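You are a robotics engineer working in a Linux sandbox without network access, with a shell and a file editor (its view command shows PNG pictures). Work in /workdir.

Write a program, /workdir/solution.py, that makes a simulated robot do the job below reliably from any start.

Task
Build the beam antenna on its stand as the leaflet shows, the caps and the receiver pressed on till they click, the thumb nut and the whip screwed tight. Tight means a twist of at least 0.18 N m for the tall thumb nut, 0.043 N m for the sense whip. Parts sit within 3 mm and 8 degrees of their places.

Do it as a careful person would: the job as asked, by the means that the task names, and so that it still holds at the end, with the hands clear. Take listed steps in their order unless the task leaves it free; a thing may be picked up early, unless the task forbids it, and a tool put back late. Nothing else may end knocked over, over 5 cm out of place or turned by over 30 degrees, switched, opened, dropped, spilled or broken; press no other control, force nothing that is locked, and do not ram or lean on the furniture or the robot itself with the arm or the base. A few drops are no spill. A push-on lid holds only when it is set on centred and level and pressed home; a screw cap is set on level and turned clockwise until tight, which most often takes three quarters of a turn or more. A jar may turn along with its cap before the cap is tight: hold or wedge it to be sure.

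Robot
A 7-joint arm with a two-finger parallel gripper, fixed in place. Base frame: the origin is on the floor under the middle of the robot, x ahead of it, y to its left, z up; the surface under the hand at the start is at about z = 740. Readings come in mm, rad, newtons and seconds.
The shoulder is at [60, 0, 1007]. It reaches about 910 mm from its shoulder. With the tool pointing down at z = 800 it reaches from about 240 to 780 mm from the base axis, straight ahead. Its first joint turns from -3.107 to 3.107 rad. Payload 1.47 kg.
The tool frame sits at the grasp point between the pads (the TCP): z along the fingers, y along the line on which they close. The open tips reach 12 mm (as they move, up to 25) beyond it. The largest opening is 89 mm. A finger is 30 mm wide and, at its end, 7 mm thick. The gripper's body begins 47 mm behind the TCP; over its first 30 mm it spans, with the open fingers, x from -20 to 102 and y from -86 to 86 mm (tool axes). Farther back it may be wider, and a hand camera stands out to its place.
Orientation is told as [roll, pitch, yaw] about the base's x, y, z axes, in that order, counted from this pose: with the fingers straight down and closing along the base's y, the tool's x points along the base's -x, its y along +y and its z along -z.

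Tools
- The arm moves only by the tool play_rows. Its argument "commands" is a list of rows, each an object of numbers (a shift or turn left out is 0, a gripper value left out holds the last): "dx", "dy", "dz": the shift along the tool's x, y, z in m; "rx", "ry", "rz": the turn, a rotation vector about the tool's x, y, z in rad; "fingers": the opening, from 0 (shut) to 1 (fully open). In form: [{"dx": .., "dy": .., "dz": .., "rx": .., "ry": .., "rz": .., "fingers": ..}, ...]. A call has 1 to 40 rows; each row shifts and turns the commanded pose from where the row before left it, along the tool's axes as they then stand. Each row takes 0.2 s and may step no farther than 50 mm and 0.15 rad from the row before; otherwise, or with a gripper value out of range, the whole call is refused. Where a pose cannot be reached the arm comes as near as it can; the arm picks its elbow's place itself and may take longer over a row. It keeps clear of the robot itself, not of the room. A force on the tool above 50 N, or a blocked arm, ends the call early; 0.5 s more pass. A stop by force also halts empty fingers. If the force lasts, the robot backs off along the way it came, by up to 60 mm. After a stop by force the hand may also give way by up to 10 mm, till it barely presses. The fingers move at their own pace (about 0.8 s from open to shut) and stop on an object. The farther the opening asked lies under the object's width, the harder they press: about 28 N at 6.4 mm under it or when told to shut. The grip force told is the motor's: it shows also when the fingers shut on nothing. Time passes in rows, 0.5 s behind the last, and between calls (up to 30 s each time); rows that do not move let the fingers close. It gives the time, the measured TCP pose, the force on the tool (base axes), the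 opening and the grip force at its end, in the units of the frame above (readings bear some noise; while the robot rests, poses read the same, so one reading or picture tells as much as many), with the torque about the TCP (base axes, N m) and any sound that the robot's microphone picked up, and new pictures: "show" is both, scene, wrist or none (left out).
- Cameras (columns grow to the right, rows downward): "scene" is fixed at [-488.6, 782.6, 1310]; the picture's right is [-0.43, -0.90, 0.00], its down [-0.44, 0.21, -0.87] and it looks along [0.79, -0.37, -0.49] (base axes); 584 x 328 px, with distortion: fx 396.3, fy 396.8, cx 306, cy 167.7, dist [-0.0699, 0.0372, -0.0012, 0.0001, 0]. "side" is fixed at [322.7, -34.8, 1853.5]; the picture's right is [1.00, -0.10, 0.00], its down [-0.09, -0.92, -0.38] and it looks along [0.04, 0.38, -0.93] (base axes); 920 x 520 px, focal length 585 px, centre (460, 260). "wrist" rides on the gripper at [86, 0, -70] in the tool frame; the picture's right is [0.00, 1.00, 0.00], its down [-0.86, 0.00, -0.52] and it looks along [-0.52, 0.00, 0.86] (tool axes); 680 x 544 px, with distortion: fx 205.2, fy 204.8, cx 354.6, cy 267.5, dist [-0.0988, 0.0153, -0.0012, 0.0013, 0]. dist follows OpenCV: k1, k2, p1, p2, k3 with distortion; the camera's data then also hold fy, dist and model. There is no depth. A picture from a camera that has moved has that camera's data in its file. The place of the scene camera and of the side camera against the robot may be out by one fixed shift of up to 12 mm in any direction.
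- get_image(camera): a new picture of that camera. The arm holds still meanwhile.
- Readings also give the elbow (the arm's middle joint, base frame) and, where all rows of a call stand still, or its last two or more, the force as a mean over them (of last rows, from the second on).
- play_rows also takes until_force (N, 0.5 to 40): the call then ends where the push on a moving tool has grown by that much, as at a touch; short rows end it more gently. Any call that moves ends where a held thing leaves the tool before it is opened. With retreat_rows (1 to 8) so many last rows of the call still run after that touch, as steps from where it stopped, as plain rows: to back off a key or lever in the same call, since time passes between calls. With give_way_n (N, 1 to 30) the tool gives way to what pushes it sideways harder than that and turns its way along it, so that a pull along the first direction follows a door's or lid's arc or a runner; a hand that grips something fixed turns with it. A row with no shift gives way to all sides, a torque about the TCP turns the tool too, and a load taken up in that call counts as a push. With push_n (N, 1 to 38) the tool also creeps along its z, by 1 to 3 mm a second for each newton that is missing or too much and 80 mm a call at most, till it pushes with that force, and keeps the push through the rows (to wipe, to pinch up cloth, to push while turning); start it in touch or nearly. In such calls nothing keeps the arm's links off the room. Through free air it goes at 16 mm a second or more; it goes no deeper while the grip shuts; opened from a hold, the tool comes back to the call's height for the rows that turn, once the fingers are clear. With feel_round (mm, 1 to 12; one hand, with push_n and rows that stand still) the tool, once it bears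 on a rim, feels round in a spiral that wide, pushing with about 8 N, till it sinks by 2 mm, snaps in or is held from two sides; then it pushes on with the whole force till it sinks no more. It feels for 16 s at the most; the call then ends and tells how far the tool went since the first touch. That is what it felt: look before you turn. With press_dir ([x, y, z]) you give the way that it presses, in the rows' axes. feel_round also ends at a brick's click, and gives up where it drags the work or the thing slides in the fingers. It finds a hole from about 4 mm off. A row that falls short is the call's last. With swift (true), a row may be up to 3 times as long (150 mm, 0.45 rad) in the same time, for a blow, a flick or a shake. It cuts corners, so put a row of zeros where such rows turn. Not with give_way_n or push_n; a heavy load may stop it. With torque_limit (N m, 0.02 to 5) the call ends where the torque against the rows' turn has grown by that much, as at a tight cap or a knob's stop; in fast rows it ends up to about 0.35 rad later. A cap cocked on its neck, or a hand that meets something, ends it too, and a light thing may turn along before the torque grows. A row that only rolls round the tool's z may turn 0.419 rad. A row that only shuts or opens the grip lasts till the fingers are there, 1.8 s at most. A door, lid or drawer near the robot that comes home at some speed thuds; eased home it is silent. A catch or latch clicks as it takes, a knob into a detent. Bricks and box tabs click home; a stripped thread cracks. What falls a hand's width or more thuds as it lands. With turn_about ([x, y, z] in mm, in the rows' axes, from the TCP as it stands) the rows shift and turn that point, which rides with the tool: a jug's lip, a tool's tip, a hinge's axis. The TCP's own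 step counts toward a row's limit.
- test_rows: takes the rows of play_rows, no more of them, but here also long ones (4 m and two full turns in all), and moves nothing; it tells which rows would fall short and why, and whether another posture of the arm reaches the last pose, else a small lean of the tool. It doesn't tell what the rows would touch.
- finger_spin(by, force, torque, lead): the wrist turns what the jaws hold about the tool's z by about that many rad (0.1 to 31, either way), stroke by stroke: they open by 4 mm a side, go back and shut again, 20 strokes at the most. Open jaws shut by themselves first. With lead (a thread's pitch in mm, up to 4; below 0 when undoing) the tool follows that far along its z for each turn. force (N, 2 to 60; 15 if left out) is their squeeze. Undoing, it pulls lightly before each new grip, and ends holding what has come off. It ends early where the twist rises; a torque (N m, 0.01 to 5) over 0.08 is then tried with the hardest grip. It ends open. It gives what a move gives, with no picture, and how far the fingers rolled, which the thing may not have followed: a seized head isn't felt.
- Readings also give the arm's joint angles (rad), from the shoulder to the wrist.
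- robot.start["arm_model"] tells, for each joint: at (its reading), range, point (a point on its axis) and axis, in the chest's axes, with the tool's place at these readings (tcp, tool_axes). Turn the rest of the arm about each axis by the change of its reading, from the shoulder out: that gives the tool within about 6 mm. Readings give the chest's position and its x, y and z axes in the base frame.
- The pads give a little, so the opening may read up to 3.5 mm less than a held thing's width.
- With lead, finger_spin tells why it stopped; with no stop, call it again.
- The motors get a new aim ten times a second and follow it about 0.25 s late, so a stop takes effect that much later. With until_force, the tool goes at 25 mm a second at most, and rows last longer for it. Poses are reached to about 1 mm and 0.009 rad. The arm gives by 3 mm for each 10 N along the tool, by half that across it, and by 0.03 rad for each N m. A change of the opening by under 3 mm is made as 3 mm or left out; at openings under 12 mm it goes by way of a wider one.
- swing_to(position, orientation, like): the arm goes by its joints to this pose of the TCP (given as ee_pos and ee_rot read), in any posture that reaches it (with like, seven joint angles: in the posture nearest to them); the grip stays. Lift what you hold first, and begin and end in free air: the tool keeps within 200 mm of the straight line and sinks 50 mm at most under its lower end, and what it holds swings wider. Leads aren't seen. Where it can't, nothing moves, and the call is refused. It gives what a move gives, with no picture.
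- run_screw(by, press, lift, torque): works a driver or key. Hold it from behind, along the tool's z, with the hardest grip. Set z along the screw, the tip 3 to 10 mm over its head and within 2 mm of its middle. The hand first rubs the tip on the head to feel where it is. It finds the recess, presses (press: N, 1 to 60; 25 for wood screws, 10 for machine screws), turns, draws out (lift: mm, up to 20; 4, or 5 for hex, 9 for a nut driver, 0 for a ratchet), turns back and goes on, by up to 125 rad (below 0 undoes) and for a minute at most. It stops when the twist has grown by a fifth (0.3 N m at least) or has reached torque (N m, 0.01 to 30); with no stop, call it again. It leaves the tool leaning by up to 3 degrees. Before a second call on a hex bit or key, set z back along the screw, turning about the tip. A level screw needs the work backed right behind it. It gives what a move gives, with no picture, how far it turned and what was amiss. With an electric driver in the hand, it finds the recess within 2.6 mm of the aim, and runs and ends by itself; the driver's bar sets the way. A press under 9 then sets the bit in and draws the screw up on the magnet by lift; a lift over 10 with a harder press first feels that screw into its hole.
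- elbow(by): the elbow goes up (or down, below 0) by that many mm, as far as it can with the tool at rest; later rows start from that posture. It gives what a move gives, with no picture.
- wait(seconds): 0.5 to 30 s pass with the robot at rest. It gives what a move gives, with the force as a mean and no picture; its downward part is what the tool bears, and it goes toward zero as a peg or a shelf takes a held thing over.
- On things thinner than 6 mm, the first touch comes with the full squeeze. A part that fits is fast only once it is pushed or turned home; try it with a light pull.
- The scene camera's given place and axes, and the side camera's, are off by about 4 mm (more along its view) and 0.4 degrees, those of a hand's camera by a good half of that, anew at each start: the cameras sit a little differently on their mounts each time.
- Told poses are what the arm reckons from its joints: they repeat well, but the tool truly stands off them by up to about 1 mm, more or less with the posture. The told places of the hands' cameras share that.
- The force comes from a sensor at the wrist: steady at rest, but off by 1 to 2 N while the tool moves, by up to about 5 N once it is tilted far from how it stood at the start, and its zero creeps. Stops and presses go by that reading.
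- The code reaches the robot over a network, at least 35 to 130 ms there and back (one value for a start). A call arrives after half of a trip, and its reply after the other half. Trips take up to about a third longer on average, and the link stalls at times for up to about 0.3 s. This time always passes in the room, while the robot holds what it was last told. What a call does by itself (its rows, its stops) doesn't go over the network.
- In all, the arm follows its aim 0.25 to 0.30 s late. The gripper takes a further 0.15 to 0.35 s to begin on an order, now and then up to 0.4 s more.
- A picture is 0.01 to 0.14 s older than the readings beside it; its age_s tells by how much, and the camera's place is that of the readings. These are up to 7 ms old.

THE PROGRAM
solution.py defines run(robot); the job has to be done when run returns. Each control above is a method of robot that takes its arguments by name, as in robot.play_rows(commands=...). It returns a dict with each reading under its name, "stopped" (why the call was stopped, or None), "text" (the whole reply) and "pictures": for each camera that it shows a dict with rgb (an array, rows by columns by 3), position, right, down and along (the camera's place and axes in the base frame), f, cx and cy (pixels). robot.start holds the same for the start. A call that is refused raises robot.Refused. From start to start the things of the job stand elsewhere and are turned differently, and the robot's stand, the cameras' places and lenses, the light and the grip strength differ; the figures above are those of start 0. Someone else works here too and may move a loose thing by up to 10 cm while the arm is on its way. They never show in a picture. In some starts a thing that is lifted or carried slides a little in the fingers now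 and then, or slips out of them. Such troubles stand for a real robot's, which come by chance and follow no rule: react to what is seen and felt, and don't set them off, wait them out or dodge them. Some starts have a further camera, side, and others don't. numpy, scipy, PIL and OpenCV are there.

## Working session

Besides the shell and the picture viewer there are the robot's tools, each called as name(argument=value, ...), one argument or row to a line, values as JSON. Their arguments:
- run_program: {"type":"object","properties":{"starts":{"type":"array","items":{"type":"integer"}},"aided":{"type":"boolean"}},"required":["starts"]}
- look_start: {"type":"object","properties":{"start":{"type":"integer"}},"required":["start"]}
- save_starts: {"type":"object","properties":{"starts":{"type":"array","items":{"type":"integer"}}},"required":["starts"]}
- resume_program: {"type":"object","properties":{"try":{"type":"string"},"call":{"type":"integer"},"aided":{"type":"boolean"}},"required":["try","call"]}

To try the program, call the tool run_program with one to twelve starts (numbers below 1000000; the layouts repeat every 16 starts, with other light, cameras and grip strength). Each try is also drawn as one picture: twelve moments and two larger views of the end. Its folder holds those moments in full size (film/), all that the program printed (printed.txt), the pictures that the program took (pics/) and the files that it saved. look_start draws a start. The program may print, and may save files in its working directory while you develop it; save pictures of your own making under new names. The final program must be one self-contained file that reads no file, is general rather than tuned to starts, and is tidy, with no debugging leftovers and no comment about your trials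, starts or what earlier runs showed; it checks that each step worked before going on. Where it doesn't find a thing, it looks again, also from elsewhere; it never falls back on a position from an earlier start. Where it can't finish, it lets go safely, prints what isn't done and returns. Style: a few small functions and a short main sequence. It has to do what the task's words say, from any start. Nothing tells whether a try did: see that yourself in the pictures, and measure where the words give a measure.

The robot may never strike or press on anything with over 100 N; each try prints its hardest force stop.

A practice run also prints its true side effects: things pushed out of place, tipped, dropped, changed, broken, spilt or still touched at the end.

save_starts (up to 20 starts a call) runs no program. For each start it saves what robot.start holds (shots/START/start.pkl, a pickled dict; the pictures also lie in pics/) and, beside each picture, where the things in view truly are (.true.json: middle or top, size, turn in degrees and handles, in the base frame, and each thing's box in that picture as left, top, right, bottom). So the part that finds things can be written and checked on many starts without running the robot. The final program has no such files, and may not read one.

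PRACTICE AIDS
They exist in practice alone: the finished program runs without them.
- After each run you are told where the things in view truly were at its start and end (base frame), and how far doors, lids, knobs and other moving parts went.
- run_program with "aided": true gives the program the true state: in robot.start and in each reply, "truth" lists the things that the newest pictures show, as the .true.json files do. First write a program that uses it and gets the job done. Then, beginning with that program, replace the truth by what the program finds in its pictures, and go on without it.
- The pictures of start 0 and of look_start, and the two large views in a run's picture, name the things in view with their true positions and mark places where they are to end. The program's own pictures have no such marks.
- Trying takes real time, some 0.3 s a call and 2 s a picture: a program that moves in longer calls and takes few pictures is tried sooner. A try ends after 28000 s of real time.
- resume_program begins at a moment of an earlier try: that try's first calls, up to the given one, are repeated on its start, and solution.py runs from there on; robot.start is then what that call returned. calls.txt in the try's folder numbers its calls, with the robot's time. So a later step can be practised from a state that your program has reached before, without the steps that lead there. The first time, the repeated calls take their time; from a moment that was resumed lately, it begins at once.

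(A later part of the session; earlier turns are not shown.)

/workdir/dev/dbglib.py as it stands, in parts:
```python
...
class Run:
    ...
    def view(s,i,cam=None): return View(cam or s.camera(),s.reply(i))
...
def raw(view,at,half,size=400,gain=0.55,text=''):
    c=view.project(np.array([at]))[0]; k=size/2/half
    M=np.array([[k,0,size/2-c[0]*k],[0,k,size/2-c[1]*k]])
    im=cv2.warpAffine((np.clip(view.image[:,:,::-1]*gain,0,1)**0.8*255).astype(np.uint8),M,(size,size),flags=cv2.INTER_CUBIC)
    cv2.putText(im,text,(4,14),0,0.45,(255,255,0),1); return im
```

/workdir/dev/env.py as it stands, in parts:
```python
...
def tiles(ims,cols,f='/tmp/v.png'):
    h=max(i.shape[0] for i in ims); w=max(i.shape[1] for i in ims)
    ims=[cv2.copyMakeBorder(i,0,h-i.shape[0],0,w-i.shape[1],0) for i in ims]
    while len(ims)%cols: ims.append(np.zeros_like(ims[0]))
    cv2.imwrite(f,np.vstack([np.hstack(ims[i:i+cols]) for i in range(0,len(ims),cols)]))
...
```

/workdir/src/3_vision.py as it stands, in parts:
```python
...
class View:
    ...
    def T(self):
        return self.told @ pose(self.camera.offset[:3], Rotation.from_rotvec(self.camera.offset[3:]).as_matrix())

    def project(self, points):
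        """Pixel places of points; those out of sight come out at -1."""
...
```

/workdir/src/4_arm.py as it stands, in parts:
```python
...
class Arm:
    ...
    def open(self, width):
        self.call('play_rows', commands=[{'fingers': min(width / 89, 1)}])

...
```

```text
truly, at the start (base frame, mm): antenna boom middle [376.0, -86.0, 759.0], turned -91.0 degrees; blue antenna element middle [519.0, -448.0, 747.0], turned -151.0 degrees; red antenna element middle [310.0, -444.0, 747.0], turned -9.0 degrees; orange antenna element middle [605.0, -455.0, 747.0], turned -177.0 degrees; yellow antenna element middle [283.0, -201.0, 747.0], turned -36.0 degrees; green antenna element middle [555.0, -264.0, 747.0], turned -117.0 degrees; purple antenna element middle [397.0, -413.0, 747.0], turned -15.0 degrees; tall thumb nut middle [427.0, 163.0, 751.0], turned -35.0 degrees; push cap middle [433.0, 267.0, 747.0], turned 106.0 degrees; push cap middle [380.0, 211.0, 747.0], turned -70.0 degrees; push cap middle [540.0, 40.0, 747.0], turned 40.0 degrees; push cap middle [364.0, 305.0, 747.0], turned -81.0 degrees; push cap middle [294.0, 241.0, 747.0], turned 122.0 degrees; push cap middle [630.0, -26.0, 747.0], turned 19.0 degrees; signal receiver middle [434.0, 378.0, 756.0], turned 85.0 degrees; sense whip middle [296.0, 158.0, 747.0], turned -37.0 degrees
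truly, at the end (base frame, mm): antenna boom middle [523.0, -44.0, 809.0], turned -90.0 degrees; blue antenna element middle [523.0, 90.0, 813.0], turned -90.0 degrees; red antenna element middle [523.0, 37.0, 813.0], turned 90.0 degrees; orange antenna element middle [604.0, -76.0, 774.0], turned 105.0 degrees; yellow antenna element middle [283.0, -201.0, 747.0], turned -36.0 degrees; green antenna element middle [609.0, -180.0, 747.0], turned -30.0 degrees; purple antenna element middle [397.0, -413.0, 747.0], turned -15.0 degrees; tall thumb nut middle [523.0, -60.0, 823.0], turned 125.0 degrees; push cap middle [433.0, 267.0, 747.0], turned 106.0 degrees; push cap middle [380.0, 211.0, 747.0], turned -70.0 degrees; push cap middle [455.0, 155.0, 747.0], turned 16.0 degrees; push cap middle [364.0, 305.0, 747.0], turned -81.0 degrees; push cap middle [294.0, 241.0, 747.0], turned 122.0 degrees; push cap middle [331.0, 690.0, 8.0], turned 104.0 degrees; signal receiver middle [434.0, 378.0, 756.0], turned 85.0 degrees; sense whip middle [-20.0, 375.0, 7.0], turned -66.0 degrees
Starting the step anew: [call 63 carry step 0] STRESS drop green element lift 44
Starting the step anew: [call 147 carry step 0] STRESS drop cap swing 0.88
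Starting the step anew: [call 195 carry step 0] the cap does not sit right in the fingers
Starting the step anew: [call 242 carry step 0] STRESS drop cap lift 56
Starting the step anew: [call 294 carry step 0] STRESS drop whip lift 82
Starting the step anew: [call 369 carry step 0] STRESS drop whip swing 0.95
Starting the step anew: [call 473 carry step 2] STRESS drop blue element lift 46
Starting the step anew: [call 569 carry step 4] STRESS drop orange element swing 0.77
Starting the step anew: [call 608 mount_next step 4] the orange element is not to be seen
Starting the step anew: [call 644 mount_next step 4] the orange element is not to be seen
Starting the step anew: [call 682 mount_next step 4] the orange element is not to be seen
Starting the step anew: [call 719 mount_next step 4] the orange element is not to be seen
Starting the step anew: [call 755 mount_next step 4] the orange element is not to be seen
Starting the step anew: [call 793 mount_next step 4] the orange element is not to be seen
Starting the step anew: [call 830 mount_next step 4] the orange element is not to be seen
Starting the step anew: [call 867 mount_next step 4] the orange element is not to be seen
Starting the step anew: [call 903 mount_next step 4] the orange element is not to be seen
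Not mounted: orange element, yellow element, green element, purple element, cap, cap, cap, cap, cap, cap, receiver, whip
calls 904 looks 301 sim 2224s real 4258s cpu 614s

start 32: the program ran to its end; ended at 2336 s after 951 calls; force stops 0; side effects: none; picture: runs/040_start32/film.png
truly, at the start (base frame, mm): antenna boom middle [298.0, 303.0, 759.0], turned 140.0 degrees; blue antenna element middle [842.0, 338.0, 747.0], turned 47.0 degrees; red antenna element middle [537.0, 80.0, 747.0], turned 77.0 degrees; orange antenna element middle [598.0, 211.0, 747.0], turned 46.0 degrees; yellow antenna element middle [619.0, 133.0, 747.0], turned 45.0 degrees; green antenna element middle [740.0, 178.0, 747.0], turned -106.0 degrees; purple antenna element middle [628.0, 342.0, 747.0], turned -71.0 degrees; tall thumb nut middle [269.0, 614.0, 751.0], turned -128.0 degrees; push cap middle [100.0, 777.0, 747.0], turned 60.0 degrees; push cap middle [101.0, 712.0, 747.0], turned 67.0 degrees; push cap middle [6.0, 534.0, 747.0], turned -44.0 degrees; push cap middle [347.0, 686.0, 747.0], turned 165.0 degrees; push cap middle [186.0, 605.0, 747.0], turned 64.0 degrees; push cap middle [242.0, 499.0, 747.0], turned 162.0 degrees; signal receiver middle [273.0, 432.0, 756.0], turned -162.0 degrees; sense whip middle [332.0, 611.0, 747.0], turned -154.0 degrees
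truly, at the end (base frame, mm): antenna boom middle [436.0, 445.0, 809.0], turned -45.0 degrees; blue antenna element middle [525.0, 465.0, 779.0], turned 13.0 degrees; red antenna element middle [537.0, 80.0, 747.0], turned 77.0 degrees; orange antenna element middle [598.0, 211.0, 747.0], turned 46.0 degrees; yellow antenna element middle [619.0, 133.0, 747.0], turned 45.0 degrees; green antenna element middle [740.0, 178.0, 747.0], turned -106.0 degrees; purple antenna element middle [79.0, 497.0, 747.0], turned 0.0 degrees; tall thumb nut middle [448.0, 433.0, 823.0], turned -142.0 degrees; push cap middle [44.0, 628.0, 747.0], turned 157.0 degrees; push cap middle [-34.0, 603.0, 747.0], turned 102.0 degrees; push cap middle [6.0, 534.0, 747.0], turned -44.0 degrees; push cap middle [-93.0, 659.0, 747.0], turned 42.0 degrees; push cap middle [186.0, 605.0, 747.0], turned 64.0 degrees; push cap middle [242.0, 499.0, 747.0], turned 162.0 degrees; signal receiver middle [249.0, 420.0, 762.0], turned 180.0 degrees; sense whip middle [346.0, 352.0, 769.0], turned -165.0 degrees
Starting the step anew: [call 63 carry step 0] STRESS drop blue element lift 45
Starting the step anew: [call 142 carry step 0] STRESS drop cap swing 0.88
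Starting the step anew: [call 203 carry step 0] STRESS drop cap lift 56
Starting the step anew: [call 259 grasp step 0] the fingers missed the cap
Starting the step anew: [call 320 grasp step 0] the fingers missed the cap
Starting the step anew: [call 376 grasp step 0] there is no way to take the cap
Starting the step anew: [call 440 carry step 0] STRESS drop receiver lift 82
Starting the step anew: [call 506 carry step 0] STRESS drop whip swing 0.95
Starting the step anew: [call 586 carry step 1] STRESS drop thumb nut lift 46
Starting the step anew: [call 672 carry step 2] STRESS drop blue element swing 0.77
Starting the step anew: [call 704 mount_next step 2] the blue element is not to be seen
Starting the step anew: [call 735 mount_next step 2] the blue element is not to be seen
Starting the step anew: [call 766 mount_next step 2] the blue element is not to be seen
Starting the step anew: [call 796 mount_next step 2] the blue element is not to be seen
Starting the step anew: [call 827 mount_next step 2] the blue element is not to be seen
Starting the step anew: [call 858 mount_next step 2] the blue element is not to be seen
Starting the step anew: [call 888 mount_next step 2] the blue element is not to be seen
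Starting the step anew: [call 919 mount_next step 2] the blue element is not to be seen
Starting the step anew: [call 950 mount_next step 2] the blue element is not to be seen
Not mounted: blue element, red element, orange element, yellow element, green element, purple element, cap, cap, cap, cap, cap, cap, receiver, whip
calls 951 looks 297 sim 2336s real 4428s cpu 616s

start 33: the program ran to its end; ended at 1765 s after 700 calls; force stops 0; side effects: none; picture: runs/040_start33/film.png
truly, at the start (base frame, mm): antenna boom middle [343.0, 107.0, 759.0], turned -91.0 degrees; blue antenna element middle [508.0, -281.0, 747.0], turned -180.0 degrees; red antenna element middle [277.0, -250.0, 747.0], turned 170.0 degrees; orange antenna element middle [388.0, -24.0, 747.0], turned -1.0 degrees; yellow antenna element middle [593.0, -312.0, 747.0], turned -140.0 degrees; green antenna element middle [549.0, -103.0, 747.0], turned -63.0 degrees; purple antenna element middle [390.0, -250.0, 747.0], turned -18.0 degrees; tall thumb nut middle [423.0, 131.0, 751.0], turned -83.0 degrees; push cap middle [516.0, 228.0, 747.0], turned 87.0 degrees; push cap middle [285.0, 91.0, 747.0], turned -78.0 degrees; push cap middle [390.0, 280.0, 747.0], turned -149.0 degrees; push cap middle [525.0, 296.0, 747.0], turned 83.0 degrees; push cap middle [448.0, 282.0, 747.0], turned -142.0 degrees; push cap middle [726.0, 323.0, 747.0], turned -9.0 degrees; signal receiver middle [483.0, 519.0, 756.0], turned 52.0 degrees; sense whip middle [303.0, 363.0, 747.0], turned 159.0 degrees
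truly, at the end (base frame, mm): antenna boom middle [523.0, 56.0, 809.0], turned -90.0 degrees; blue antenna element middle [524.0, 190.0, 813.0], turned -90.0 degrees; red antenna element middle [523.0, 137.0, 813.0], turned -90.0 degrees; orange antenna element middle [524.0, 84.0, 813.0], turned 90.0 degrees; yellow antenna element middle [523.0, -4.0, 813.0], turned -90.0 degrees; green antenna element middle [523.0, -70.0, 813.0], turned -90.0 degrees; purple antenna element middle [523.0, -136.0, 813.0], turned 90.0 degrees; tall thumb nut middle [523.0, 40.0, 823.0], turned 39.0 degrees; push cap middle [508.0, 227.0, 748.0], turned 132.0 degrees; push cap middle [300.0, 448.0, 747.0], turned -47.0 degrees; push cap middle [390.0, 280.0, 747.0], turned -149.0 degrees; push cap middle [419.0, 356.0, 747.0], turned 160.0 degrees; push cap middle [448.0, 282.0, 747.0], turned -142.0 degrees; push cap middle [393.0, 416.0, 748.0], turned -122.0 degrees; signal receiver middle [483.0, 519.0, 756.0], turned 52.0 degrees; sense whip middle [310.0, 529.0, 769.0], turned -37.0 degrees
Starting the step anew: [call 67 carry step 0] STRESS drop cap lift 44
Starting the step anew: [call 157 carry step 0] STRESS drop cap swing 0.88
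Starting the step anew: [call 250 carry step 0] STRESS drop boom lift 56
Starting the step anew: [call 305 carry step 0] STRESS drop boom lift 82
Starting the step anew: [call 489 carry step 7] STRESS drop purple element lift 46
Starting the step anew: [call 534 mount_next step 8] there is no way to take the cap
Starting the step anew: [call 552 mount_next step 8] there is no way to take the cap
Starting the step anew: [call 571 mount_next step 8] there is no way to take the cap
Starting the step anew: [call 589 mount_next step 8] there is no way to take the cap
Starting the step anew: [call 607 mount_next step 8] there is no way to take the cap
Starting the step anew: [call 626 mount_next step 8] there is no way to take the cap
Starting the step anew: [call 644 mount_next step 8] there is no way to take the cap
Starting the step anew: [call 662 mount_next step 8] there is no way to take the cap
Starting the step anew: [call 681 mount_next step 8] there is no way to take the cap
Starting the step anew: [call 699 mount_next step 8] there is no way to take the cap
Not mounted: cap, cap, cap, cap, cap, cap, receiver, whip
calls 700 looks 195 sim 1765s real 3797s cpu 514s

start 34: the program ran to its end; ended at 1940 s after 825 calls; force stops 0; side effects: none; picture: runs/040_start34/film.png
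truly, at the start (base frame, mm): antenna boom middle [308.0, -55.0, 759.0], turned -93.0 degrees; blue antenna element middle [469.0, -472.0, 747.0], turned -9.0 degrees; red antenna element middle [389.0, -517.0, 747.0], turned -13.0 degrees; orange antenna element middle [569.0, -202.0, 747.0], turned -109.0 degrees; yellow antenna element middle [417.0, -163.0, 747.0], turned -6.0 degrees; green antenna element middle [629.0, -373.0, 747.0], turned 5.0 degrees; purple antenna element middle [371.0, -335.0, 747.0], turned 93.0 degrees; tall thumb nut middle [632.0, 80.0, 751.0], turned 82.0 degrees; push cap middle [477.0, 313.0, 747.0], turned 34.0 degrees; push cap middle [472.0, 155.0, 747.0], turned -61.0 degrees; push cap middle [372.0, 218.0, 747.0], turned -128.0 degrees; push cap middle [676.0, 153.0, 747.0], turned -52.0 degrees; push cap middle [507.0, 41.0, 747.0], turned 180.0 degrees; push cap middle [360.0, 62.0, 747.0], turned -151.0 degrees; signal receiver middle [396.0, 336.0, 756.0], turned -98.0 degrees; sense whip middle [711.0, 229.0, 747.0], turned -31.0 degrees
truly, at the end (base frame, mm): antenna boom middle [523.0, -44.0, 809.0], turned -90.0 degrees; blue antenna element middle [523.0, 90.0, 813.0], turned -90.0 degrees; red antenna element middle [524.0, 37.0, 813.0], turned 90.0 degrees; orange antenna element middle [478.0, -127.0, 784.0], turned -63.0 degrees; yellow antenna element middle [414.0, -163.0, 747.0], turned 1.0 degrees; green antenna element middle [629.0, -373.0, 747.0], turned 5.0 degrees; purple antenna element middle [371.0, -335.0, 747.0], turned 93.0 degrees; tall thumb nut middle [523.0, -60.0, 823.0], turned 48.0 degrees; push cap middle [477.0, 313.0, 747.0], turned 34.0 degrees; push cap middle [432.0, 166.0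, 747.0], turned -51.0 degrees; push cap middle [372.0, 218.0, 747.0], turned -128.0 degrees; push cap middle [676.0, 153.0, 747.0], turned -52.0 degrees; push cap middle [446.0, 242.0, 747.0], turned -90.0 degrees; push cap middle [360.0, 62.0, 747.0], turned -151.0 degrees; signal receiver middle [396.0, 336.0, 756.0], turned -98.0 degrees; sense whip middle [341.0, 419.0, 769.0], turned 25.0 degrees
Starting the step anew: [call 61 carry step 0] STRESS drop cap lift 45
Starting the step anew: [call 140 carry step 0] STRESS drop whip swing 0.88
Starting the step anew: [call 202 carry step 0] STRESS drop whip lift 56
Starting the step anew: [call 266 carry step 0] STRESS drop boom lift 82
Starting the step anew: [call 330 carry step 1] STRESS drop thumb nut swing 0.95
Starting the step anew: [call 401 carry step 1] STRESS drop thumb nut lift 46
Starting the step anew: [call 442 carry step 1] stopped in row 5: the held thing left the tool; the commanded pose is now the measured one
Starting the step anew: [call 545 carry step 4] STRESS drop orange element swing 0.77
Starting the step anew: [call 577 mount_next step 4] the orange element is not to be seen
Starting the step anew: [call 608 mount_next step 4] the orange element is not to be seen
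Starting the step anew: [call 638 mount_next step 4] the orange element is not to be seen
Starting the step anew: [call 670 mount_next step 4] the orange element is not to be seen
Starting the step anew: [call 701 mount_next step 4] the orange element is not to be seen
Starting the step anew: [call 731 mount_next step 4] the orange element is not to be seen
Starting the step anew: [call 763 mount_next step 4] the orange element is not to be seen
Starting the step anew: [call 794 mount_next step 4] the orange element is not to be seen
Starting the step anew: [call 824 mount_next step 4] the orange element is not to be seen
Not mounted: orange element, yellow element, green element, purple element, cap, cap, cap, cap, cap, cap, receiver, whip
calls 825 looks 250 sim 1940s real 3914s cpu 510s

start 35: the program ran to its end; ended at 1352 s after 539 calls; force stops 0; side effects: ya cap is still touched; picture: runs/040_start35/film.png
truly, at the start (base frame, mm): antenna boom middle [316.0, 240.0, 759.0], turned -44.0 degrees; blue antenna element middle [691.0, 176.0, 747.0], turned -14.0 degrees; red antenna element middle [524.0, -32.0, 747.0], turned -134.0 degrees; orange antenna element middle [526.0, 222.0, 747.0], turned 3.0 degrees; yellow antenna element middle [383.0, 87.0, 747.0], turned 66.0 degrees; green antenna element middle [465.0, 157.0, 747.0], turned 39.0 degrees; purple antenna element middle [672.0, -18.0, 747.0], turned 82.0 degrees; tall thumb nut middle [139.0, 344.0, 751.0], turned -167.0 degrees; push cap middle [356.0, 557.0, 747.0], turned 32.0 degrees; push cap middle [148.0, 736.0, 747.0], turned -10.0 degrees; push cap middle [-3.0, 465.0, 747.0], turned 73.0 degrees; push cap middle [307.0, 595.0, 747.0], turned 117.0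 degrees; push cap middle [296.0, 537.0, 747.0], turned -129.0 degrees; push cap middle [380.0, 463.0, 747.0], turned -96.0 degrees; signal receiver middle [91.0, 601.0, 756.0], turned 94.0 degrees; sense whip middle [148.0, 526.0, 747.0], turned 25.0 degrees
truly, at the end (base frame, mm): antenna boom middle [394.0, 331.0, 764.0], turned -44.0 degrees; blue antenna element middle [691.0, 176.0, 747.0], turned -14.0 degrees; red antenna element middle [524.0, -32.0, 747.0], turned -134.0 degrees; orange antenna element middle [574.0, 142.0, 747.0], turned -120.0 degrees; yellow antenna element middle [383.0, 87.0, 747.0], turned 66.0 degrees; green antenna element middle [465.0, 157.0, 747.0], turned 39.0 degrees; purple antenna element middle [672.0, -18.0, 747.0], turned 82.0 degrees; tall thumb nut middle [196.0, 460.0, 757.0], turned -28.0 degrees; push cap middle [356.0, 557.0, 747.0], turned 32.0 degrees; push cap middle [10.0, 548.0, 747.0], turned -6.0 degrees; push cap middle [-18.0, 467.0, 747.0], turned 99.0 degrees; push cap middle [307.0, 595.0, 747.0], turned 117.0 degrees; push cap middle [98.0, 441.0, 747.0], turned -19.0 degrees; signal receiver middle [93.0, 513.0, 756.0], turned 30.0 degrees; sense whip middle [-63.0, 582.0, 769.0], turned 104.0 degrees; antenna stand middle [448.0, 363.0, 777.0], turned -45.0 degrees
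Starting the step anew: [call 60 carry step 0] STRESS drop cap lift 45
Starting the step anew: [call 140 carry step 0] STRESS drop cap swing 0.88
Starting the step anew: [call 237 carry step 0] STRESS drop whip lift 56
Starting the step anew: [call 294 carry step 0] STRESS drop whip lift 82
Starting the step anew: [call 385 carry step 0] STRESS drop boom swing 0.95
Starting the step anew: [call 417 study_stand step 0] the stand is not to be seen
Starting the step anew: [call 447 study_stand step 0] the stand is not to be seen
Starting the step anew: [call 477 study_stand step 0] the stand is not to be seen
Starting the step anew: [call 508 study_stand step 0] the stand is not to be seen
Starting the step anew: [call 538 study_stand step 0] the stand is not to be seen
Not mounted: boom, thumb nut, blue element, red element, orange element, yellow element, green element, purple element, cap, cap, cap, cap, cap, cap, receiver, whip
calls 539 looks 164 sim 1352s real 3624s cpu 540s

start 38: the program ran to its end; ended at 1852 s after 709 calls; force stops 0; side effects: none; picture: runs/040_start38/film.png
truly, at the start (base frame, mm): antenna boom middle [306.0, 233.0, 759.0], turned 130.0 degrees; blue antenna element middle [808.0, 297.0, 747.0], turned 52.0 degrees; red antenna element middle [611.0, 156.0, 747.0], turned -139.0 degrees; orange antenna element middle [406.0, 250.0, 747.0], turned 40.0 degrees; yellow antenna element middle [569.0, 107.0, 747.0], turned 43.0 degrees; green antenna element middle [533.0, 353.0, 747.0], turned -175.0 degrees; purple antenna element middle [677.0, 244.0, 747.0], turned -159.0 degrees; tall thumb nut middle [269.0, 703.0, 751.0], turned 65.0 degrees; push cap middle [3.0, 619.0, 747.0], turned -158.0 degrees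; push cap middle [175.0, 775.0, 747.0], turned 70.0 degrees; push cap middle [476.0, 500.0, 747.0], turned -65.0 degrees; push cap middle [258.0, 390.0, 747.0], turned -150.0 degrees; push cap middle [95.0, 392.0, 747.0], turned -10.0 degrees; push cap middle [265.0, 508.0, 747.0], turned 51.0 degrees; signal receiver middle [162.0, 646.0, 760.0], turned -44.0 degrees; sense whip middle [66.0, 666.0, 747.0], turned -65.0 degrees
truly, at the end (base frame, mm): antenna boom middle [361.0, 454.0, 816.0], turned -81.0 degrees; blue antenna element middle [516.0, 38.0, 747.0], turned -150.0 degrees; red antenna element middle [611.0, 156.0, 747.0], turned -139.0 degrees; orange antenna element middle [406.0, 250.0, 747.0], turned 40.0 degrees; yellow antenna element middle [569.0, 107.0, 747.0], turned 43.0 degrees; green antenna element middle [23.0, 488.0, 747.0], turned 0.0 degrees; purple antenna element middle [677.0, 244.0, 747.0], turned -159.0 degrees; tall thumb nut middle [111.0, 498.0, 757.0], turned 155.0 degrees; push cap middle [3.0, 619.0, 747.0], turned -158.0 degrees; push cap middle [-120.0, 659.0, 747.0], turned 133.0 degrees; push cap middle [230.0, 464.0, 747.0], turned 38.0 degrees; push cap middle [202.0, 390.0, 747.0], turned -151.0 degrees; push cap middle [95.0, 392.0, 747.0], turned -10.0 degrees; push cap middle [-73.0, 594.0, 747.0], turned 57.0 degrees; signal receiver middle [239.0, 682.0, 760.0], turned -43.0 degrees; sense whip middle [49.0, 684.0, 769.0], turned -136.0 degrees
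Starting the step anew: [call 61 carry step 0] stopped in row 2: the held thing left the tool; the commanded pose is now the measured one
Starting the step anew: [call 139 carry step 0] STRESS drop cap swing 0.88
Starting the step anew: [call 201 carry step 0] STRESS drop receiver lift 55
Starting the step anew: [call 259 carry step 0] STRESS drop cap lift 82
Starting the step anew: [call 324 carry step 0] STRESS drop boom swing 0.95
Starting the step anew: [call 453 mount_next step 0] the boom is not to be seen
Starting the step anew: [call 558 mount_next step 0] the boom is not to be seen
Starting the step anew: [call 626 mount_next step 0] the boom is not to be seen
Starting the step anew: [call 671 mount_next step 0] the boom is not to be seen
Starting the step anew: [call 708 mount_next step 0] the boom is not to be seen
Not mounted: boom, thumb nut, blue element, red element, orange element, yellow element, green element, purple element, cap, cap, cap, cap, cap, cap, receiver, whip
calls 709 looks 191 sim 1852s real 4275s cpu 997s

start 39: the program ran to its end; ended at 1391 s after 533 calls; force stops 0; side effects: none; picture: runs/040_start39/film.png
truly, at the start (base frame, mm): antenna boom middle [338.0, 228.0, 759.0], turned -47.0 degrees; blue antenna element middle [535.0, 270.0, 747.0], turned -24.0 degrees; red antenna element middle [496.0, 132.0, 747.0], turned 42.0 degrees; orange antenna element middle [726.0, 195.0, 747.0], turned 45.0 degrees; yellow antenna element middle [798.0, 286.0, 747.0], turned 70.0 degrees; green antenna element middle [698.0, 68.0, 747.0], turned -170.0 degrees; purple antenna element middle [561.0, -24.0, 747.0], turned 91.0 degrees; tall thumb nut middle [255.0, 243.0, 751.0], turned 33.0 degrees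; push cap middle [89.0, 423.0, 747.0], turned 45.0 degrees; push cap middle [260.0, 403.0, 747.0], turned -123.0 degrees; push cap middle [259.0, 482.0, 747.0], turned -132.0 degrees; push cap middle [-94.0, 607.0, 747.0], turned -43.0 degrees; push cap middle [44.0, 519.0, 747.0], turned -144.0 degrees; push cap middle [361.0, 539.0, 747.0], turned -61.0 degrees; signal receiver middle [66.0, 666.0, 760.0], turned 1.0 degrees; sense whip middle [-1.0, 591.0, 747.0], turned -176.0 degrees
truly, at the end (base frame, mm): antenna boom middle [337.0, 345.0, 748.0], turned -63.0 degrees; blue antenna element middle [571.0, 183.0, 747.0], turned -117.0 degrees; red antenna element middle [495.0, 131.0, 747.0], turned 40.0 degrees; orange antenna element middle [726.0, 195.0, 747.0], turned 45.0 degrees; yellow antenna element middle [629.0, -106.0, 747.0], turned 60.0 degrees; green antenna element middle [698.0, 68.0, 747.0], turned -170.0 degrees; purple antenna element middle [561.0, -24.0, 747.0], turned 91.0 degrees; tall thumb nut middle [178.0, 460.0, 757.0], turned -174.0 degrees; push cap middle [89.0, 423.0, 747.0], turned 45.0 degrees; push cap middle [617.0, 52.0, 747.0], turned -117.0 degrees; push cap middle [112.0, 499.0, 747.0], turned -54.0 degrees; push cap middle [-94.0, 607.0, 747.0], turned -43.0 degrees; push cap middle [44.0, 519.0, 747.0], turned -144.0 degrees; push cap middle [210.0, 532.0, 747.0], turned -107.0 degrees; signal receiver middle [-11.0, 666.0, 762.0], turned 16.0 degrees; sense whip middle [-29.0, 556.0, 769.0], turned -165.0 degrees
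Starting the step anew: [call 61 carry step 0] stopped in row 2: the held thing left the tool; the commanded pose is now the measured one
Starting the step anew: [call 141 carry step 0] STRESS drop cap swing 0.88
Starting the step anew: [call 203 carry step 0] STRESS drop receiver lift 56
Starting the step anew: [call 250 carry step 0] STRESS drop whip lift 82
Starting the step anew: [call 315 carry step 0] STRESS drop boom swing 0.95
Starting the step anew: [call 359 grasp step 0] the fingers missed the boom
Starting the step anew: [call 402 grasp step 0] the fingers missed the boom
Starting the step anew: [call 445 grasp step 0] the fingers missed the boom
Starting the step anew: [call 488 grasp step 0] the fingers missed the boom
Starting the step anew: [call 531 grasp step 0] the fingers missed the boom
Not mounted: boom, thumb nut, blue element, red element, orange element, yellow element, green element, purple element, cap, cap, cap, cap, cap, cap, receiver, whip
calls 533 looks 156 sim 1391s real 3382s cpu 622s

start 42: the program ran to its end; ended at 2345 s after 943 calls; force stops 0; side effects: none; picture: runs/040_start42/film.png
truly, at the start (base frame, mm): antenna boom middle [362.0, 195.0, 759.0], turned 100.0 degrees; blue antenna element middle [582.0, 18.0, 747.0], turned 76.0 degrees; red antenna element middle [464.0, 110.0, 747.0], turned 179.0 degrees; orange antenna element middle [761.0, -121.0, 747.0], turned 51.0 degrees; yellow antenna element middle [505.0, -185.0, 747.0], turned 15.0 degrees; green antenna element middle [610.0, -106.0, 747.0], turned 4.0 degrees; purple antenna element middle [419.0, -135.0, 747.0], turned 9.0 degrees; tall thumb nut middle [487.0, 606.0, 751.0], turned -99.0 degrees; push cap middle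 [598.0, 367.0, 747.0], turned 91.0 degrees; push cap middle [349.0, 633.0, 747.0], turned -57.0 degrees; push cap middle [361.0, 545.0, 747.0], turned 27.0 degrees; push cap middle [465.0, 293.0, 747.0], turned -17.0 degrees; push cap middle [583.0, 448.0, 747.0], turned 89.0 degrees; push cap middle [698.0, 361.0, 747.0], turned 131.0 degrees; signal receiver middle [648.0, 396.0, 756.0], turned 91.0 degrees; sense whip middle [566.0, 307.0, 747.0], turned -76.0 degrees
truly, at the end (base frame, mm): antenna boom middle [573.0, 206.0, 809.0], turned -89.0 degrees; blue antenna element middle [661.0, 165.0, 776.0], turned 101.0 degrees; red antenna element middle [464.0, 110.0, 747.0], turned 179.0 degrees; orange antenna element middle [501.0, -40.0, 747.0], turned 60.0 degrees; yellow antenna element middle [505.0, -185.0, 747.0], turned 15.0 degrees; green antenna element middle [610.0, -106.0, 747.0], turned 4.0 degrees; purple antenna element middle [419.0, -135.0, 747.0], turned 9.0 degrees; tall thumb nut middle [573.0, 190.0, 823.0], turned -5.0 degrees; push cap middle [394.0, 446.0, 747.0], turned 88.0 degrees; push cap middle [349.0, 633.0, 747.0], turned -57.0 degrees; push cap middle [361.0, 545.0, 747.0], turned 27.0 degrees; push cap middle [408.0, 296.0, 747.0], turned 56.0 degrees; push cap middle [427.0, 239.0, 747.0], turned 114.0 degrees; push cap middle [377.0, -320.0, 747.0], turned 60.0 degrees; signal receiver middle [460.0, 430.0, 756.0], turned 90.0 degrees; sense whip middle [607.0, -252.0, 769.0], turned -156.0 degrees
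Starting the step anew: [call 63 carry step 0] STRESS drop blue element lift 44
Starting the step anew: [call 143 carry step 0] STRESS drop cap swing 0.88
Starting the step anew: [call 205 carry step 0] STRESS drop cap lift 56
Starting the step anew: [call 271 grasp step 0] there is no way to take the cap
Starting the step anew: [call 369 carry step 0] STRESS drop receiver lift 82
Starting the step anew: [call 433 carry step 0] STRESS drop receiver swing 0.95
Starting the step anew: [call 558 carry step 0] STRESS drop boom lift 46
Starting the step anew: [call 668 carry step 2] STRESS drop blue element swing 0.77
Starting the step anew: [call 699 mount_next step 2] the blue element is not to be seen
Starting the step anew: [call 729 mount_next step 2] the blue element is not to be seen
Starting the step anew: [call 760 mount_next step 2] the blue element is not to be seen
Starting the step anew: [call 790 mount_next step 2] the blue element is not to be seen
Starting the step anew: [call 820 mount_next step 2] the blue element is not to be seen
Starting the step anew: [call 851 mount_next step 2] the blue element is not to be seen
Starting the step anew: [call 881 mount_next step 2] the blue element is not to be seen
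Starting the step anew: [call 911 mount_next step 2] the blue element is not to be seen
Starting the step anew: [call 942 mount_next step 2] the blue element is not to be seen
Not mounted: blue element, red element, orange element, yellow element, green element, purple element, cap, cap, cap, cap, cap, cap, receiver, whip
calls 943 looks 282 sim 2345s real 4490s cpu 667s

start 47: the program ran to its end; ended at 1904 s after 762 calls; force stops 0; side effects: none; picture: runs/040_start47/film.png
truly, at the start (base frame, mm): antenna boom middle [330.0, -183.0, 759.0], turned 90.0 degrees; blue antenna element middle [480.0, -482.0, 747.0], turned -164.0 degrees; red antenna element middle [352.0, -492.0, 747.0], turned 151.0 degrees; orange antenna element middle [646.0, -526.0, 747.0], turned -157.0 degrees; yellow antenna element middle [441.0, -356.0, 747.0], turned -85.0 degrees; green antenna element middle [750.0, -385.0, 747.0], turned -112.0 degrees; purple antenna element middle [561.0, -277.0, 747.0], turned -82.0 degrees; tall thumb nut middle [622.0, -6.0, 751.0], turned -6.0 degrees; push cap middle [391.0, 273.0, 747.0], turned 38.0 degrees; push cap middle [674.0, 302.0, 747.0], turned -67.0 degrees; push cap middle [293.0, 200.0, 747.0], turned 13.0 degrees; push cap middle [470.0, 188.0, 747.0], turned 43.0 degrees; push cap middle [491.0, 89.0, 747.0], turned 46.0 degrees; push cap middle [583.0, 89.0, 747.0], turned -162.0 degrees; signal receiver middle [657.0, 168.0, 756.0], turned 79.0 degrees; sense whip middle [315.0, 82.0, 747.0], turned 66.0 degrees
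truly, at the end (base frame, mm): antenna boom middle [523.0, -94.0, 809.0], turned -90.0 degrees; blue antenna element middle [606.0, -82.0, 751.0], turned 169.0 degrees; red antenna element middle [352.0, -492.0, 747.0], turned 151.0 degrees; orange antenna element middle [393.0, 167.0, 747.0], turned -120.0 degrees; yellow antenna element middle [441.0, -356.0, 747.0], turned -85.0 degrees; green antenna element middle [361.0, 347.0, 747.0], turned -90.0 degrees; purple antenna element middle [302.0, 431.0, 747.0], turned -60.0 degrees; tall thumb nut middle [523.0, -110.0, 823.0], turned -120.0 degrees; push cap middle [391.0, 273.0, 747.0], turned 38.0 degrees; push cap middle [674.0, 302.0, 747.0], turned -67.0 degrees; push cap middle [293.0, 200.0, 747.0], turned 13.0 degrees; push cap middle [470.0, 188.0, 747.0], turned 43.0 degrees; push cap middle [426.0, 431.0, 747.0], turned -45.0 degrees; push cap middle [498.0, 376.0, 747.0], turned -98.0 degrees; signal receiver middle [614.0, 134.0, 756.0], turned -180.0 degrees; sense whip middle [314.0, 274.0, 769.0], turned -106.0 degrees
Starting the step anew: [call 64 carry step 0] STRESS drop green element lift 45
Starting the step anew: [call 145 carry step 0] STRESS drop cap swing 0.88
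Starting the step anew: [call 224 grasp step 0] the cap does not stay put
Starting the step anew: [call 287 carry step 0] STRESS drop cap lift 56
Starting the step anew: [call 351 carry step 0] STRESS drop receiver lift 82
Starting the step anew: [call 414 carry step 0] STRESS drop whip swing 0.95
Starting the step anew: [call 492 carry step 0] STRESS drop boom lift 46
Starting the step anew: [call 585 carry step 2] STRESS drop blue element swing 0.77
Starting the step anew: [call 612 mount_next step 2] there is no way to take the blue element
Starting the step anew: [call 630 mount_next step 2] there is no way to take the blue element
Starting the step anew: [call 649 mount_next step 2] there is no way to take the blue element
Starting the step anew: [call 667 mount_next step 2] there is no way to take the blue element
Starting the step anew: [call 686 mount_next step 2] there is no way to take the blue element
Starting the step anew: [call 705 mount_next step 2] there is no way to take the blue element
Starting the step anew: [call 723 mount_next step 2] there is no way to take the blue element
Starting the step anew: [call 742 mount_next step 2] there is no way to take the blue element
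Starting the step anew: [call 761 mount_next step 2] there is no way to take the blue element
Not mounted: blue element, red element, orange element, yellow element, green element, purple element, cap, cap, cap, cap, cap, cap, receiver, whip
calls 762 looks 220 sim 1904s real 3738s cpu 471s
```

```bash
cd /workdir; ls runs | tail -60 | tr '\n' ' '; python3 - <<'P'
import glob,re
for d in sorted(glob.glob('runs/0[34]*')):
    try: L=open(d+'/log.txt').read().split('\n')
    except: continue
    last=None;ph=None;tgt=None
    for i,l in enumerate(L):
        if ' GRASP ' in l: last=l.split('GRASP ')[1]
        if 'plan width' in l: tgt=l.split('target')[1]
        w=l.split()
        if len(w)>2 and w[2] in('RESTAGE','MOUNT_NEXT','INSERT'): ph=w[2]
        if ('left the tool' in l and ' . ' in l) or ('SETBACK' in l and ('sit right' in l or 'no longer' in l or 'not in' in l)):
            print(d[5:],ph,last[:42],'->',tgt[:22],'|',' '.join(w[3:9])[:50])
P
```

```text
022_start1 023_start1 024_start1 025_start1 026_start1 027_start1 028_start1 029_start1 030_start1 031_start1 032_start1 032_start2 032_start3 033_start1 033_start2 033_start3 034_start0 034_start10 034_start12 034_start13 034_start14 034_start15 034_start4 034_start5 034_start6 034_start7 034_start8 034_start9 035_start13 036_start1 036_start2 036_start9 037_start1 037_start9 038_start1 038_start9 039_start16 039_start17 039_start18 039_start19 039_start22 039_start23 039_start24 039_start26 039_start27 039_start29 039_start30 039_start31 040_start20 040_start21 040_start25 040_start28 040_start32 040_start33 040_start34 040_start35 040_start38 040_start39 040_start42 040_start47 031_start1 RESTAGE thumb nut[433.8 116.1 747.2] y-156.0 t78.0 ->  [394.0 418.0 740.0] y | play_ n5 [407.6 410.5 827.7] y-30.0
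031_start1 RESTAGE green element[548.8 -103.2 739.6] y116.7 t ->  [606.0 -208.0 740.0]  | the green element does not sit
031_start1 RESTAGE green element[492.8 -71.4 739.7] y119.3 t0 ->  [606.0 -208.0 740.0]  | the green element does not sit
031_start1 RESTAGE green element[492.8 -71.5 739.7] y116.5 t0 ->  [606.0 -206.0 740.0]  | the green element does not sit
031_start1 RESTAGE green element[492.7 -71.9 739.7] y113.8 t0 ->  [322.0 -372.0 740.0]  | the green element does not sit
032_start1 RESTAGE cap[515.9 227.7 739.6] y-177.2 t0.0 ->  [614.0 270.0 740.0] y | the cap does not sit right
032_start1 RESTAGE cap[516.4 228.0 739.9] y-0.8 t0.0 ->  [618.0 268.0 740.0] y | the cap does not sit right
032_start1 RESTAGE cap[515.7 229.0 739.9] y12.2 t0.0 ->  [456.0 -310.0 740.0]  | the cap does not sit right
032_start1 RESTAGE cap[516.8 229.1 739.9] y-3.0 t0.0 ->  [618.0 268.0 740.0] y | the cap does not sit right
032_start1 RESTAGE cap[516.5 229.6 739.9] y4.7 t0.0 ->  [616.0 268.0 740.0] y | the cap does not sit right
032_start2 RESTAGE cap[507.2 39.6 740.0] y-172.0 t0.0 ->  [386.0 -36.0 740.0] y | the cap does not sit right
032_start2 RESTAGE cap[507.8 39.9 739.9] y-17.9 t0.0 ->  [386.0 -36.0 740.0] y | the cap does not sit right
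032_start2 RESTAGE cap[507.3 40.0 739.9] y-5.7 t0.0 ->  [386.0 -36.0 740.0] y | the cap does not sit right
032_start2 RESTAGE cap[507.4 39.5 739.9] y167.3 t0.0 ->  [384.0 -38.0 740.0] y | the cap does not sit right
032_start2 RESTAGE cap[507.4 39.5 739.9] y-177.4 t0.0 ->  [386.0 -36.0 740.0] y | the cap does not sit right
032_start3 RESTAGE cap[380.6 462.3 739.8] y4.2 t0.0 ->  [598.0 142.0 740.0] y | the cap does not sit right
032_start3 RESTAGE cap[381.1 462.6 739.8] y-12.9 t0.0 ->  [594.0 144.0 740.0] y | the cap does not sit right
032_start3 RESTAGE cap[381.2 463.2 739.8] y177.1 t0.0 ->  [596.0 146.0 740.0] y | the cap does not sit right
032_start3 RESTAGE cap[295.8 537.6 739.8] y177.8 t0.0 ->  [574.0 140.0 740.0] y | the cap does not sit right
032_start3 RESTAGE cap[295.6 537.1 740.0] y6.1 t0.0 ->  [574.0 140.0 740.0] y | the cap does not sit right
033_start3 RESTAGE cap[146.6 736.0 739.9] y179.7 t0.0 ->  [52.0 460.0 740.0] y- | play_ n5 [147.1 736.1 909.0] y65.0
033_start3 INSERT purple element[672.9 -16.9 739.8] y81.6 t0 ->  [574.1 240.3 806.4] y | swing [592.6 216.1 903.1] y39.0 t0.3
034_start12 INSERT receiver[418.6 380.6 755.8] y85.1 t90.0 ->  [524.8 143.9 816.9] y | play_ n5 [441.1 378.4 906.2] y175.0
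034_start7 INSERT thumb nut[574.0 168.0 740.0] y30.0 t0.0 ->  [412.2 397.9 805.8] y | swing [548.4 226.7 923.0] y105.3 t0.3
034_start8 INSERT blue element[639.6 -277.4 740.5] y93.0 t0. ->  [522.1 291.1 806.1] y | play_ n5 [639.3 -278.0 903.5] y2.8
039_start17 INSERT cap[372.0 422.0 740.0] y-15.0 t0.0 ->  [522.5 -70.2 820.2] y | the cap does not sit right
039_start22 RESTAGE cap[264.3 508.5 739.9] y99.8 t0.0 ->  [-78.0 604.0 740.0] y | play_ n5 [263.2 508.6 903.4] y83.8
039_start27 RESTAGE whip[412.4 304.0 748.7] y130.4 t93.1 ->  [302.0 546.0 740.0] y | play_ n5 [444.2 331.9 908.6] y41.5
039_start27 INSERT yellow element[437.1 -344.3 740.5] y166.1  ->  [523.4 -3.9 806.6] y- | swing [508.1 -192.9 903.0] y-56.4 t0.3
039_start27 INSERT purple element[367.1 -298.1 740.2] y0.1 t0 ->  [524.8 -137.0 807.8]  | play_ n5 [367.4 -297.8 903.5] y-89.8
039_start27 INSERT purple element[366.9 -298.9 740.3] y2.7 t0 ->  [523.9 -136.9 806.5]  | swing [425.8 -255.3 904.3] y-59.4 t0.2
039_start29 INSERT boom[270.4 92.1 740.2] y-94.3 t0.7 ->  [523.0 39.5 789.7] y- | play_ n5 [273.6 142.4 873.2] y-94.4
039_start31 RESTAGE green element[750.3 -384.1 739.5] y67.5 t0 ->  [360.0 348.0 740.0] y | play_ n5 [706.0 -365.7 876.3] y-21.8
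039_start31 RESTAGE receiver[642.8 171.6 755.9] y78.6 t89.9 ->  [616.0 118.0 756.0] y | swing [620.5 135.8 907.2] y80.0 t0.2
040_start28 RESTAGE cap[628.2 -25.0 739.6] y167.0 t0.0 ->  [300.0 458.0 740.0] y | the cap does not sit right
040_start34 RESTAGE thumb nut[411.5 -40.9 747.6] y170.1 t78.0 ->  [438.0 80.0 740.0] y0 | play_ n5 [438.0 96.2 794.8] y90.0
040_start38 RESTAGE green element[533.5 352.3 740.3] y5.4 t0.1 ->  [22.0 494.0 740.0] y0 | play_ n2 [534.3 352.4 813.5] y95.1
040_start39 RESTAGE yellow element[797.1 286.8 739.2] y70.3 t0 ->  [618.0 -104.0 740.0]  | play_ n2 [795.4 286.6 816.4] y-19.7
```

```bash
cd /workdir; cat dev/dbglib.py; cat dev/see.py; ls runs/040_start21 runs/040_start21/film; cat dev/t_drop.py
```

```text
exec(open('/workdir/dev/env.py').read())
from PIL import Image
KINDS={x.name:x for x in [ROBOT,STAND,BOOM,HOLDER,LEAFLET,*ELEMENTS,RECEIVER,CAP,NUT,WHIP]}
class Run:
    def __init__(s,name):
        s.dir=glob.glob(f'/workdir/runs/{name}*')[0]; s.d=pickle.load(open(s.dir+'/dbg.pkl','rb')); s.looks=s.d['looks']
        s.pics=sorted([f for f in glob.glob(s.dir+'/pics/*_wrist.png') if not os.path.basename(f).startswith('000')],key=lambda f:int(os.path.basename(f).split('_')[0]))[-len(s.looks):]
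    def reply(s,i):
        r=dict(s.looks[i]['reply']); r['pictures']={'wrist':dict(r['pictures']['wrist'],rgb=np.array(Image.open(s.pics[i]).convert('RGB')))}; return r
    def camera(s):
        c=Camera(); c.offset,c.table=s.d['end']['offset'].copy(),s.d['end']['table']; return c
    def view(s,i,cam=None): return View(cam or s.camera(),s.reply(i))
    def things(s,i):
        st=s.looks[i]['state']; th=[Thing(KINDS[n],T.copy()) for n,T in st['things']]
        for a in th:
            if a.kind is STAND: a.add([x.moved(seat) for k,seat in STEPS[:16-st['left']] for x in k.solids])
        return th
def raw(view,at,half,size=400,gain=0.55,text=''):
    c=view.project(np.array([at]))[0]; k=size/2/half
    M=np.array([[k,0,size/2-c[0]*k],[0,k,size/2-c[1]*k]])
    im=cv2.warpAffine((np.clip(view.image[:,:,::-1]*gain,0,1)**0.8*255).astype(np.uint8),M,(size,size),flags=cv2.INTER_CUBIC)
    cv2.putText(im,text,(4,14),0,0.45,(255,255,0),1); return im
# dev/see.py RUN look[:fit] ... -> raw and overlay for each fit of these looks
exec(open('/workdir/dev/dbglib.py').read())
r=Run(sys.argv[1]); ims=[]
for a in sys.argv[2:]:
    i,*k=map(int,a.split(':')); v=r.view(i); fits=r.looks[i]['fits']
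    for n,T0,T,rating in ([fits[k[0]]] if k else fits):
        th=r.things(i); me=min([t for t in th if t.kind.name==n],key=lambda t:apart(t.T,T0)); me.T=T; oth=[t for t in th if t is not me]
        os_=outlines(me,[v],oth); uv=os_[0].uv if os_ else np.array([[340.,260]]); half=max(np.ptp(uv,axis=0).max()/2+15,25); at=os_[0].points[norm(uv-(uv.min(0)+uv.max(0))/2,axis=1).argmin()] if os_ else T[:3,3]
        ims+=[raw(v,at,half,380,text=f'{i} {r.looks[i]["by"]}'),over(v,[me],oth,380,half,f'{n} {rating:.2f}',at)]
tiles(ims,4)
runs/040_start21:
calls.txt
dbg.pkl
film
film.png
log.txt
pics
printed.txt
solution.py

runs/040_start21/film:
00_0s.png
01_75s.png
02_124s.png
03_175s.png
04_281s.png
05_439s.png
06_628s.png
07_1031s.png
08_1222s.png
09_1438s.png
10_1797s.png
11_2098s.png
# dev/t_drop.py KINDWORD near|open N seed : random drop poses, planner only
exec(open('/workdir/dev/dbglib.py').read())
class Fake:
    class Refused(Exception): pass
    def __init__(s,start): s.start=start
word,where,N,seed=sys.argv[1],sys.argv[2],int(sys.argv[3]),int(sys.argv[4]); rng=np.random.default_rng(seed)
def tl(T): return np.degrees(np.arccos(min(1,-T[2,2])))
def restage(job,part,poses):
    plan=plan_move(job.arm,part,poses,Relief(job.besides(part))); out.append(f'R{tl(part.T@plan.grip):.0f}/{tl(plan.target@plan.grip):.0f}w{plan.width:.0f}g{plan.gap:.0f}'); part.T=plan.target
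def draw_out(job,part,plan): out.append(f'D{tl(part.T@plan.grip):.0f}w{plan.width:.0f}l{apart(part.T,plan.target):.0f}'); part.T=plan.target
runs=[Run(os.path.basename(d)) for d in sorted(glob.glob('/workdir/runs/03[34]_start*'))]; ok=0
for n in range(N):
    while True:
        R=runs[rng.integers(len(runs))]; ms=[st for name,c,st in R.d['marks'] if name=='mount_next' and word in STEPS[16-st['left']][0].name]
        if ms: break
    st=ms[rng.integers(len(ms))]; job=Job(Fake(dict(R.d['start'],ee_pos=[450,0,950],ee_rot=[0,0,np.pi])))
    job.things=[Thing(KINDS[k],T.copy()) for k,T in st['things']]; job.steps=list(STEPS[16-st['left']:]); job.table=st.get('surface',None) if 'surface' in st else np.load(f"/workdir/data/table{R.dir.split('start')[-1]}.npy")
    a=job.antenna=[t for t in job.things if t.kind is STAND][0]; a.add([s.moved(seat) for k,seat in STEPS[:16-st['left']] for s in k.solids])
    kind,seat=job.steps[0]; part=next(p for p in job.turns() if p.kind is kind); T0=part.T; rests=[*kind.rests,*kind.falls]+([lying(15,180)] if kind is CAP else [])
    while True:
        k=rng.integers(len(rests)) if len(sys.argv)<6 else int(sys.argv[5])
        xy=apply(a.T,(rng.uniform(-260,230),rng.uniform(-120,120),0))[:2] if where=='near' else T0[:2,3]+rng.uniform(0,0.5)*(a.T-T0)[:2,3]+rng.normal(0,35,2)
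        part.T=shift(*xy,TABLE)@turn(Z,rng.uniform(0,360))@rests[k]
        if not any(o.touches(part.body(part.T),0) for o in job.besides(part)): break
    out=[]; t0=time.time(); loc=apply(inv(a.T),part.T[:3,3])[:2].round(); r=norm(part.T[:2,3]); hd=bearing((inv(a.T)@part.T)[:,2 if k and kind.round else 0])
    res=make_ready(job,part,seat,job.besides(part)); ok+=res
    print('ok  ' if res else 'FAIL',R.dir[-7:],16-st['left'],'rest',k,loc,f'r{r:.0f} h{hd:.0f}',*out,f'{time.time()-t0:.0f}s',flush=True)
print(word,where,ok,'of',N)
```

```bash
cd /workdir; cat > dev/lastlooks.py <<'P'
# dev/lastlooks.py RUN:x,y,z ... -> the nearest of the last views on that place
exec(open('/workdir/dev/dbglib.py').read())
ims=[]
for a in sys.argv[1:]:
    n,p=a.split(':'); p=np.array([float(x) for x in p.split(',')]); r=Run(n); N=len(r.looks)
    vs=[(i,r.view(i)) for i in range(N-14,N)]; vs=[(i,v) for i,v in vs if v.project(p[None])[0,0]>0]
    i,v=min(vs,key=lambda e:norm(e[1].T[:3,3]-p)); ims.append(raw(v,p,130,400,text=f'{n} look {i}'))
tiles(ims,4)
P
python3 dev/lastlooks.py 040_start21:519,-23,813 040_start25:469,341,823 040_start28:604,-76,774 040_start32:525,465,779 040_start33:508,227,748 040_start34:478,-127,784 040_start35:394,331,764 040_start38:361,454,816 040_start39:337,345,748 040_start42:661,165,776 040_start47:606,-82,751
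```

```text
(no output)
```

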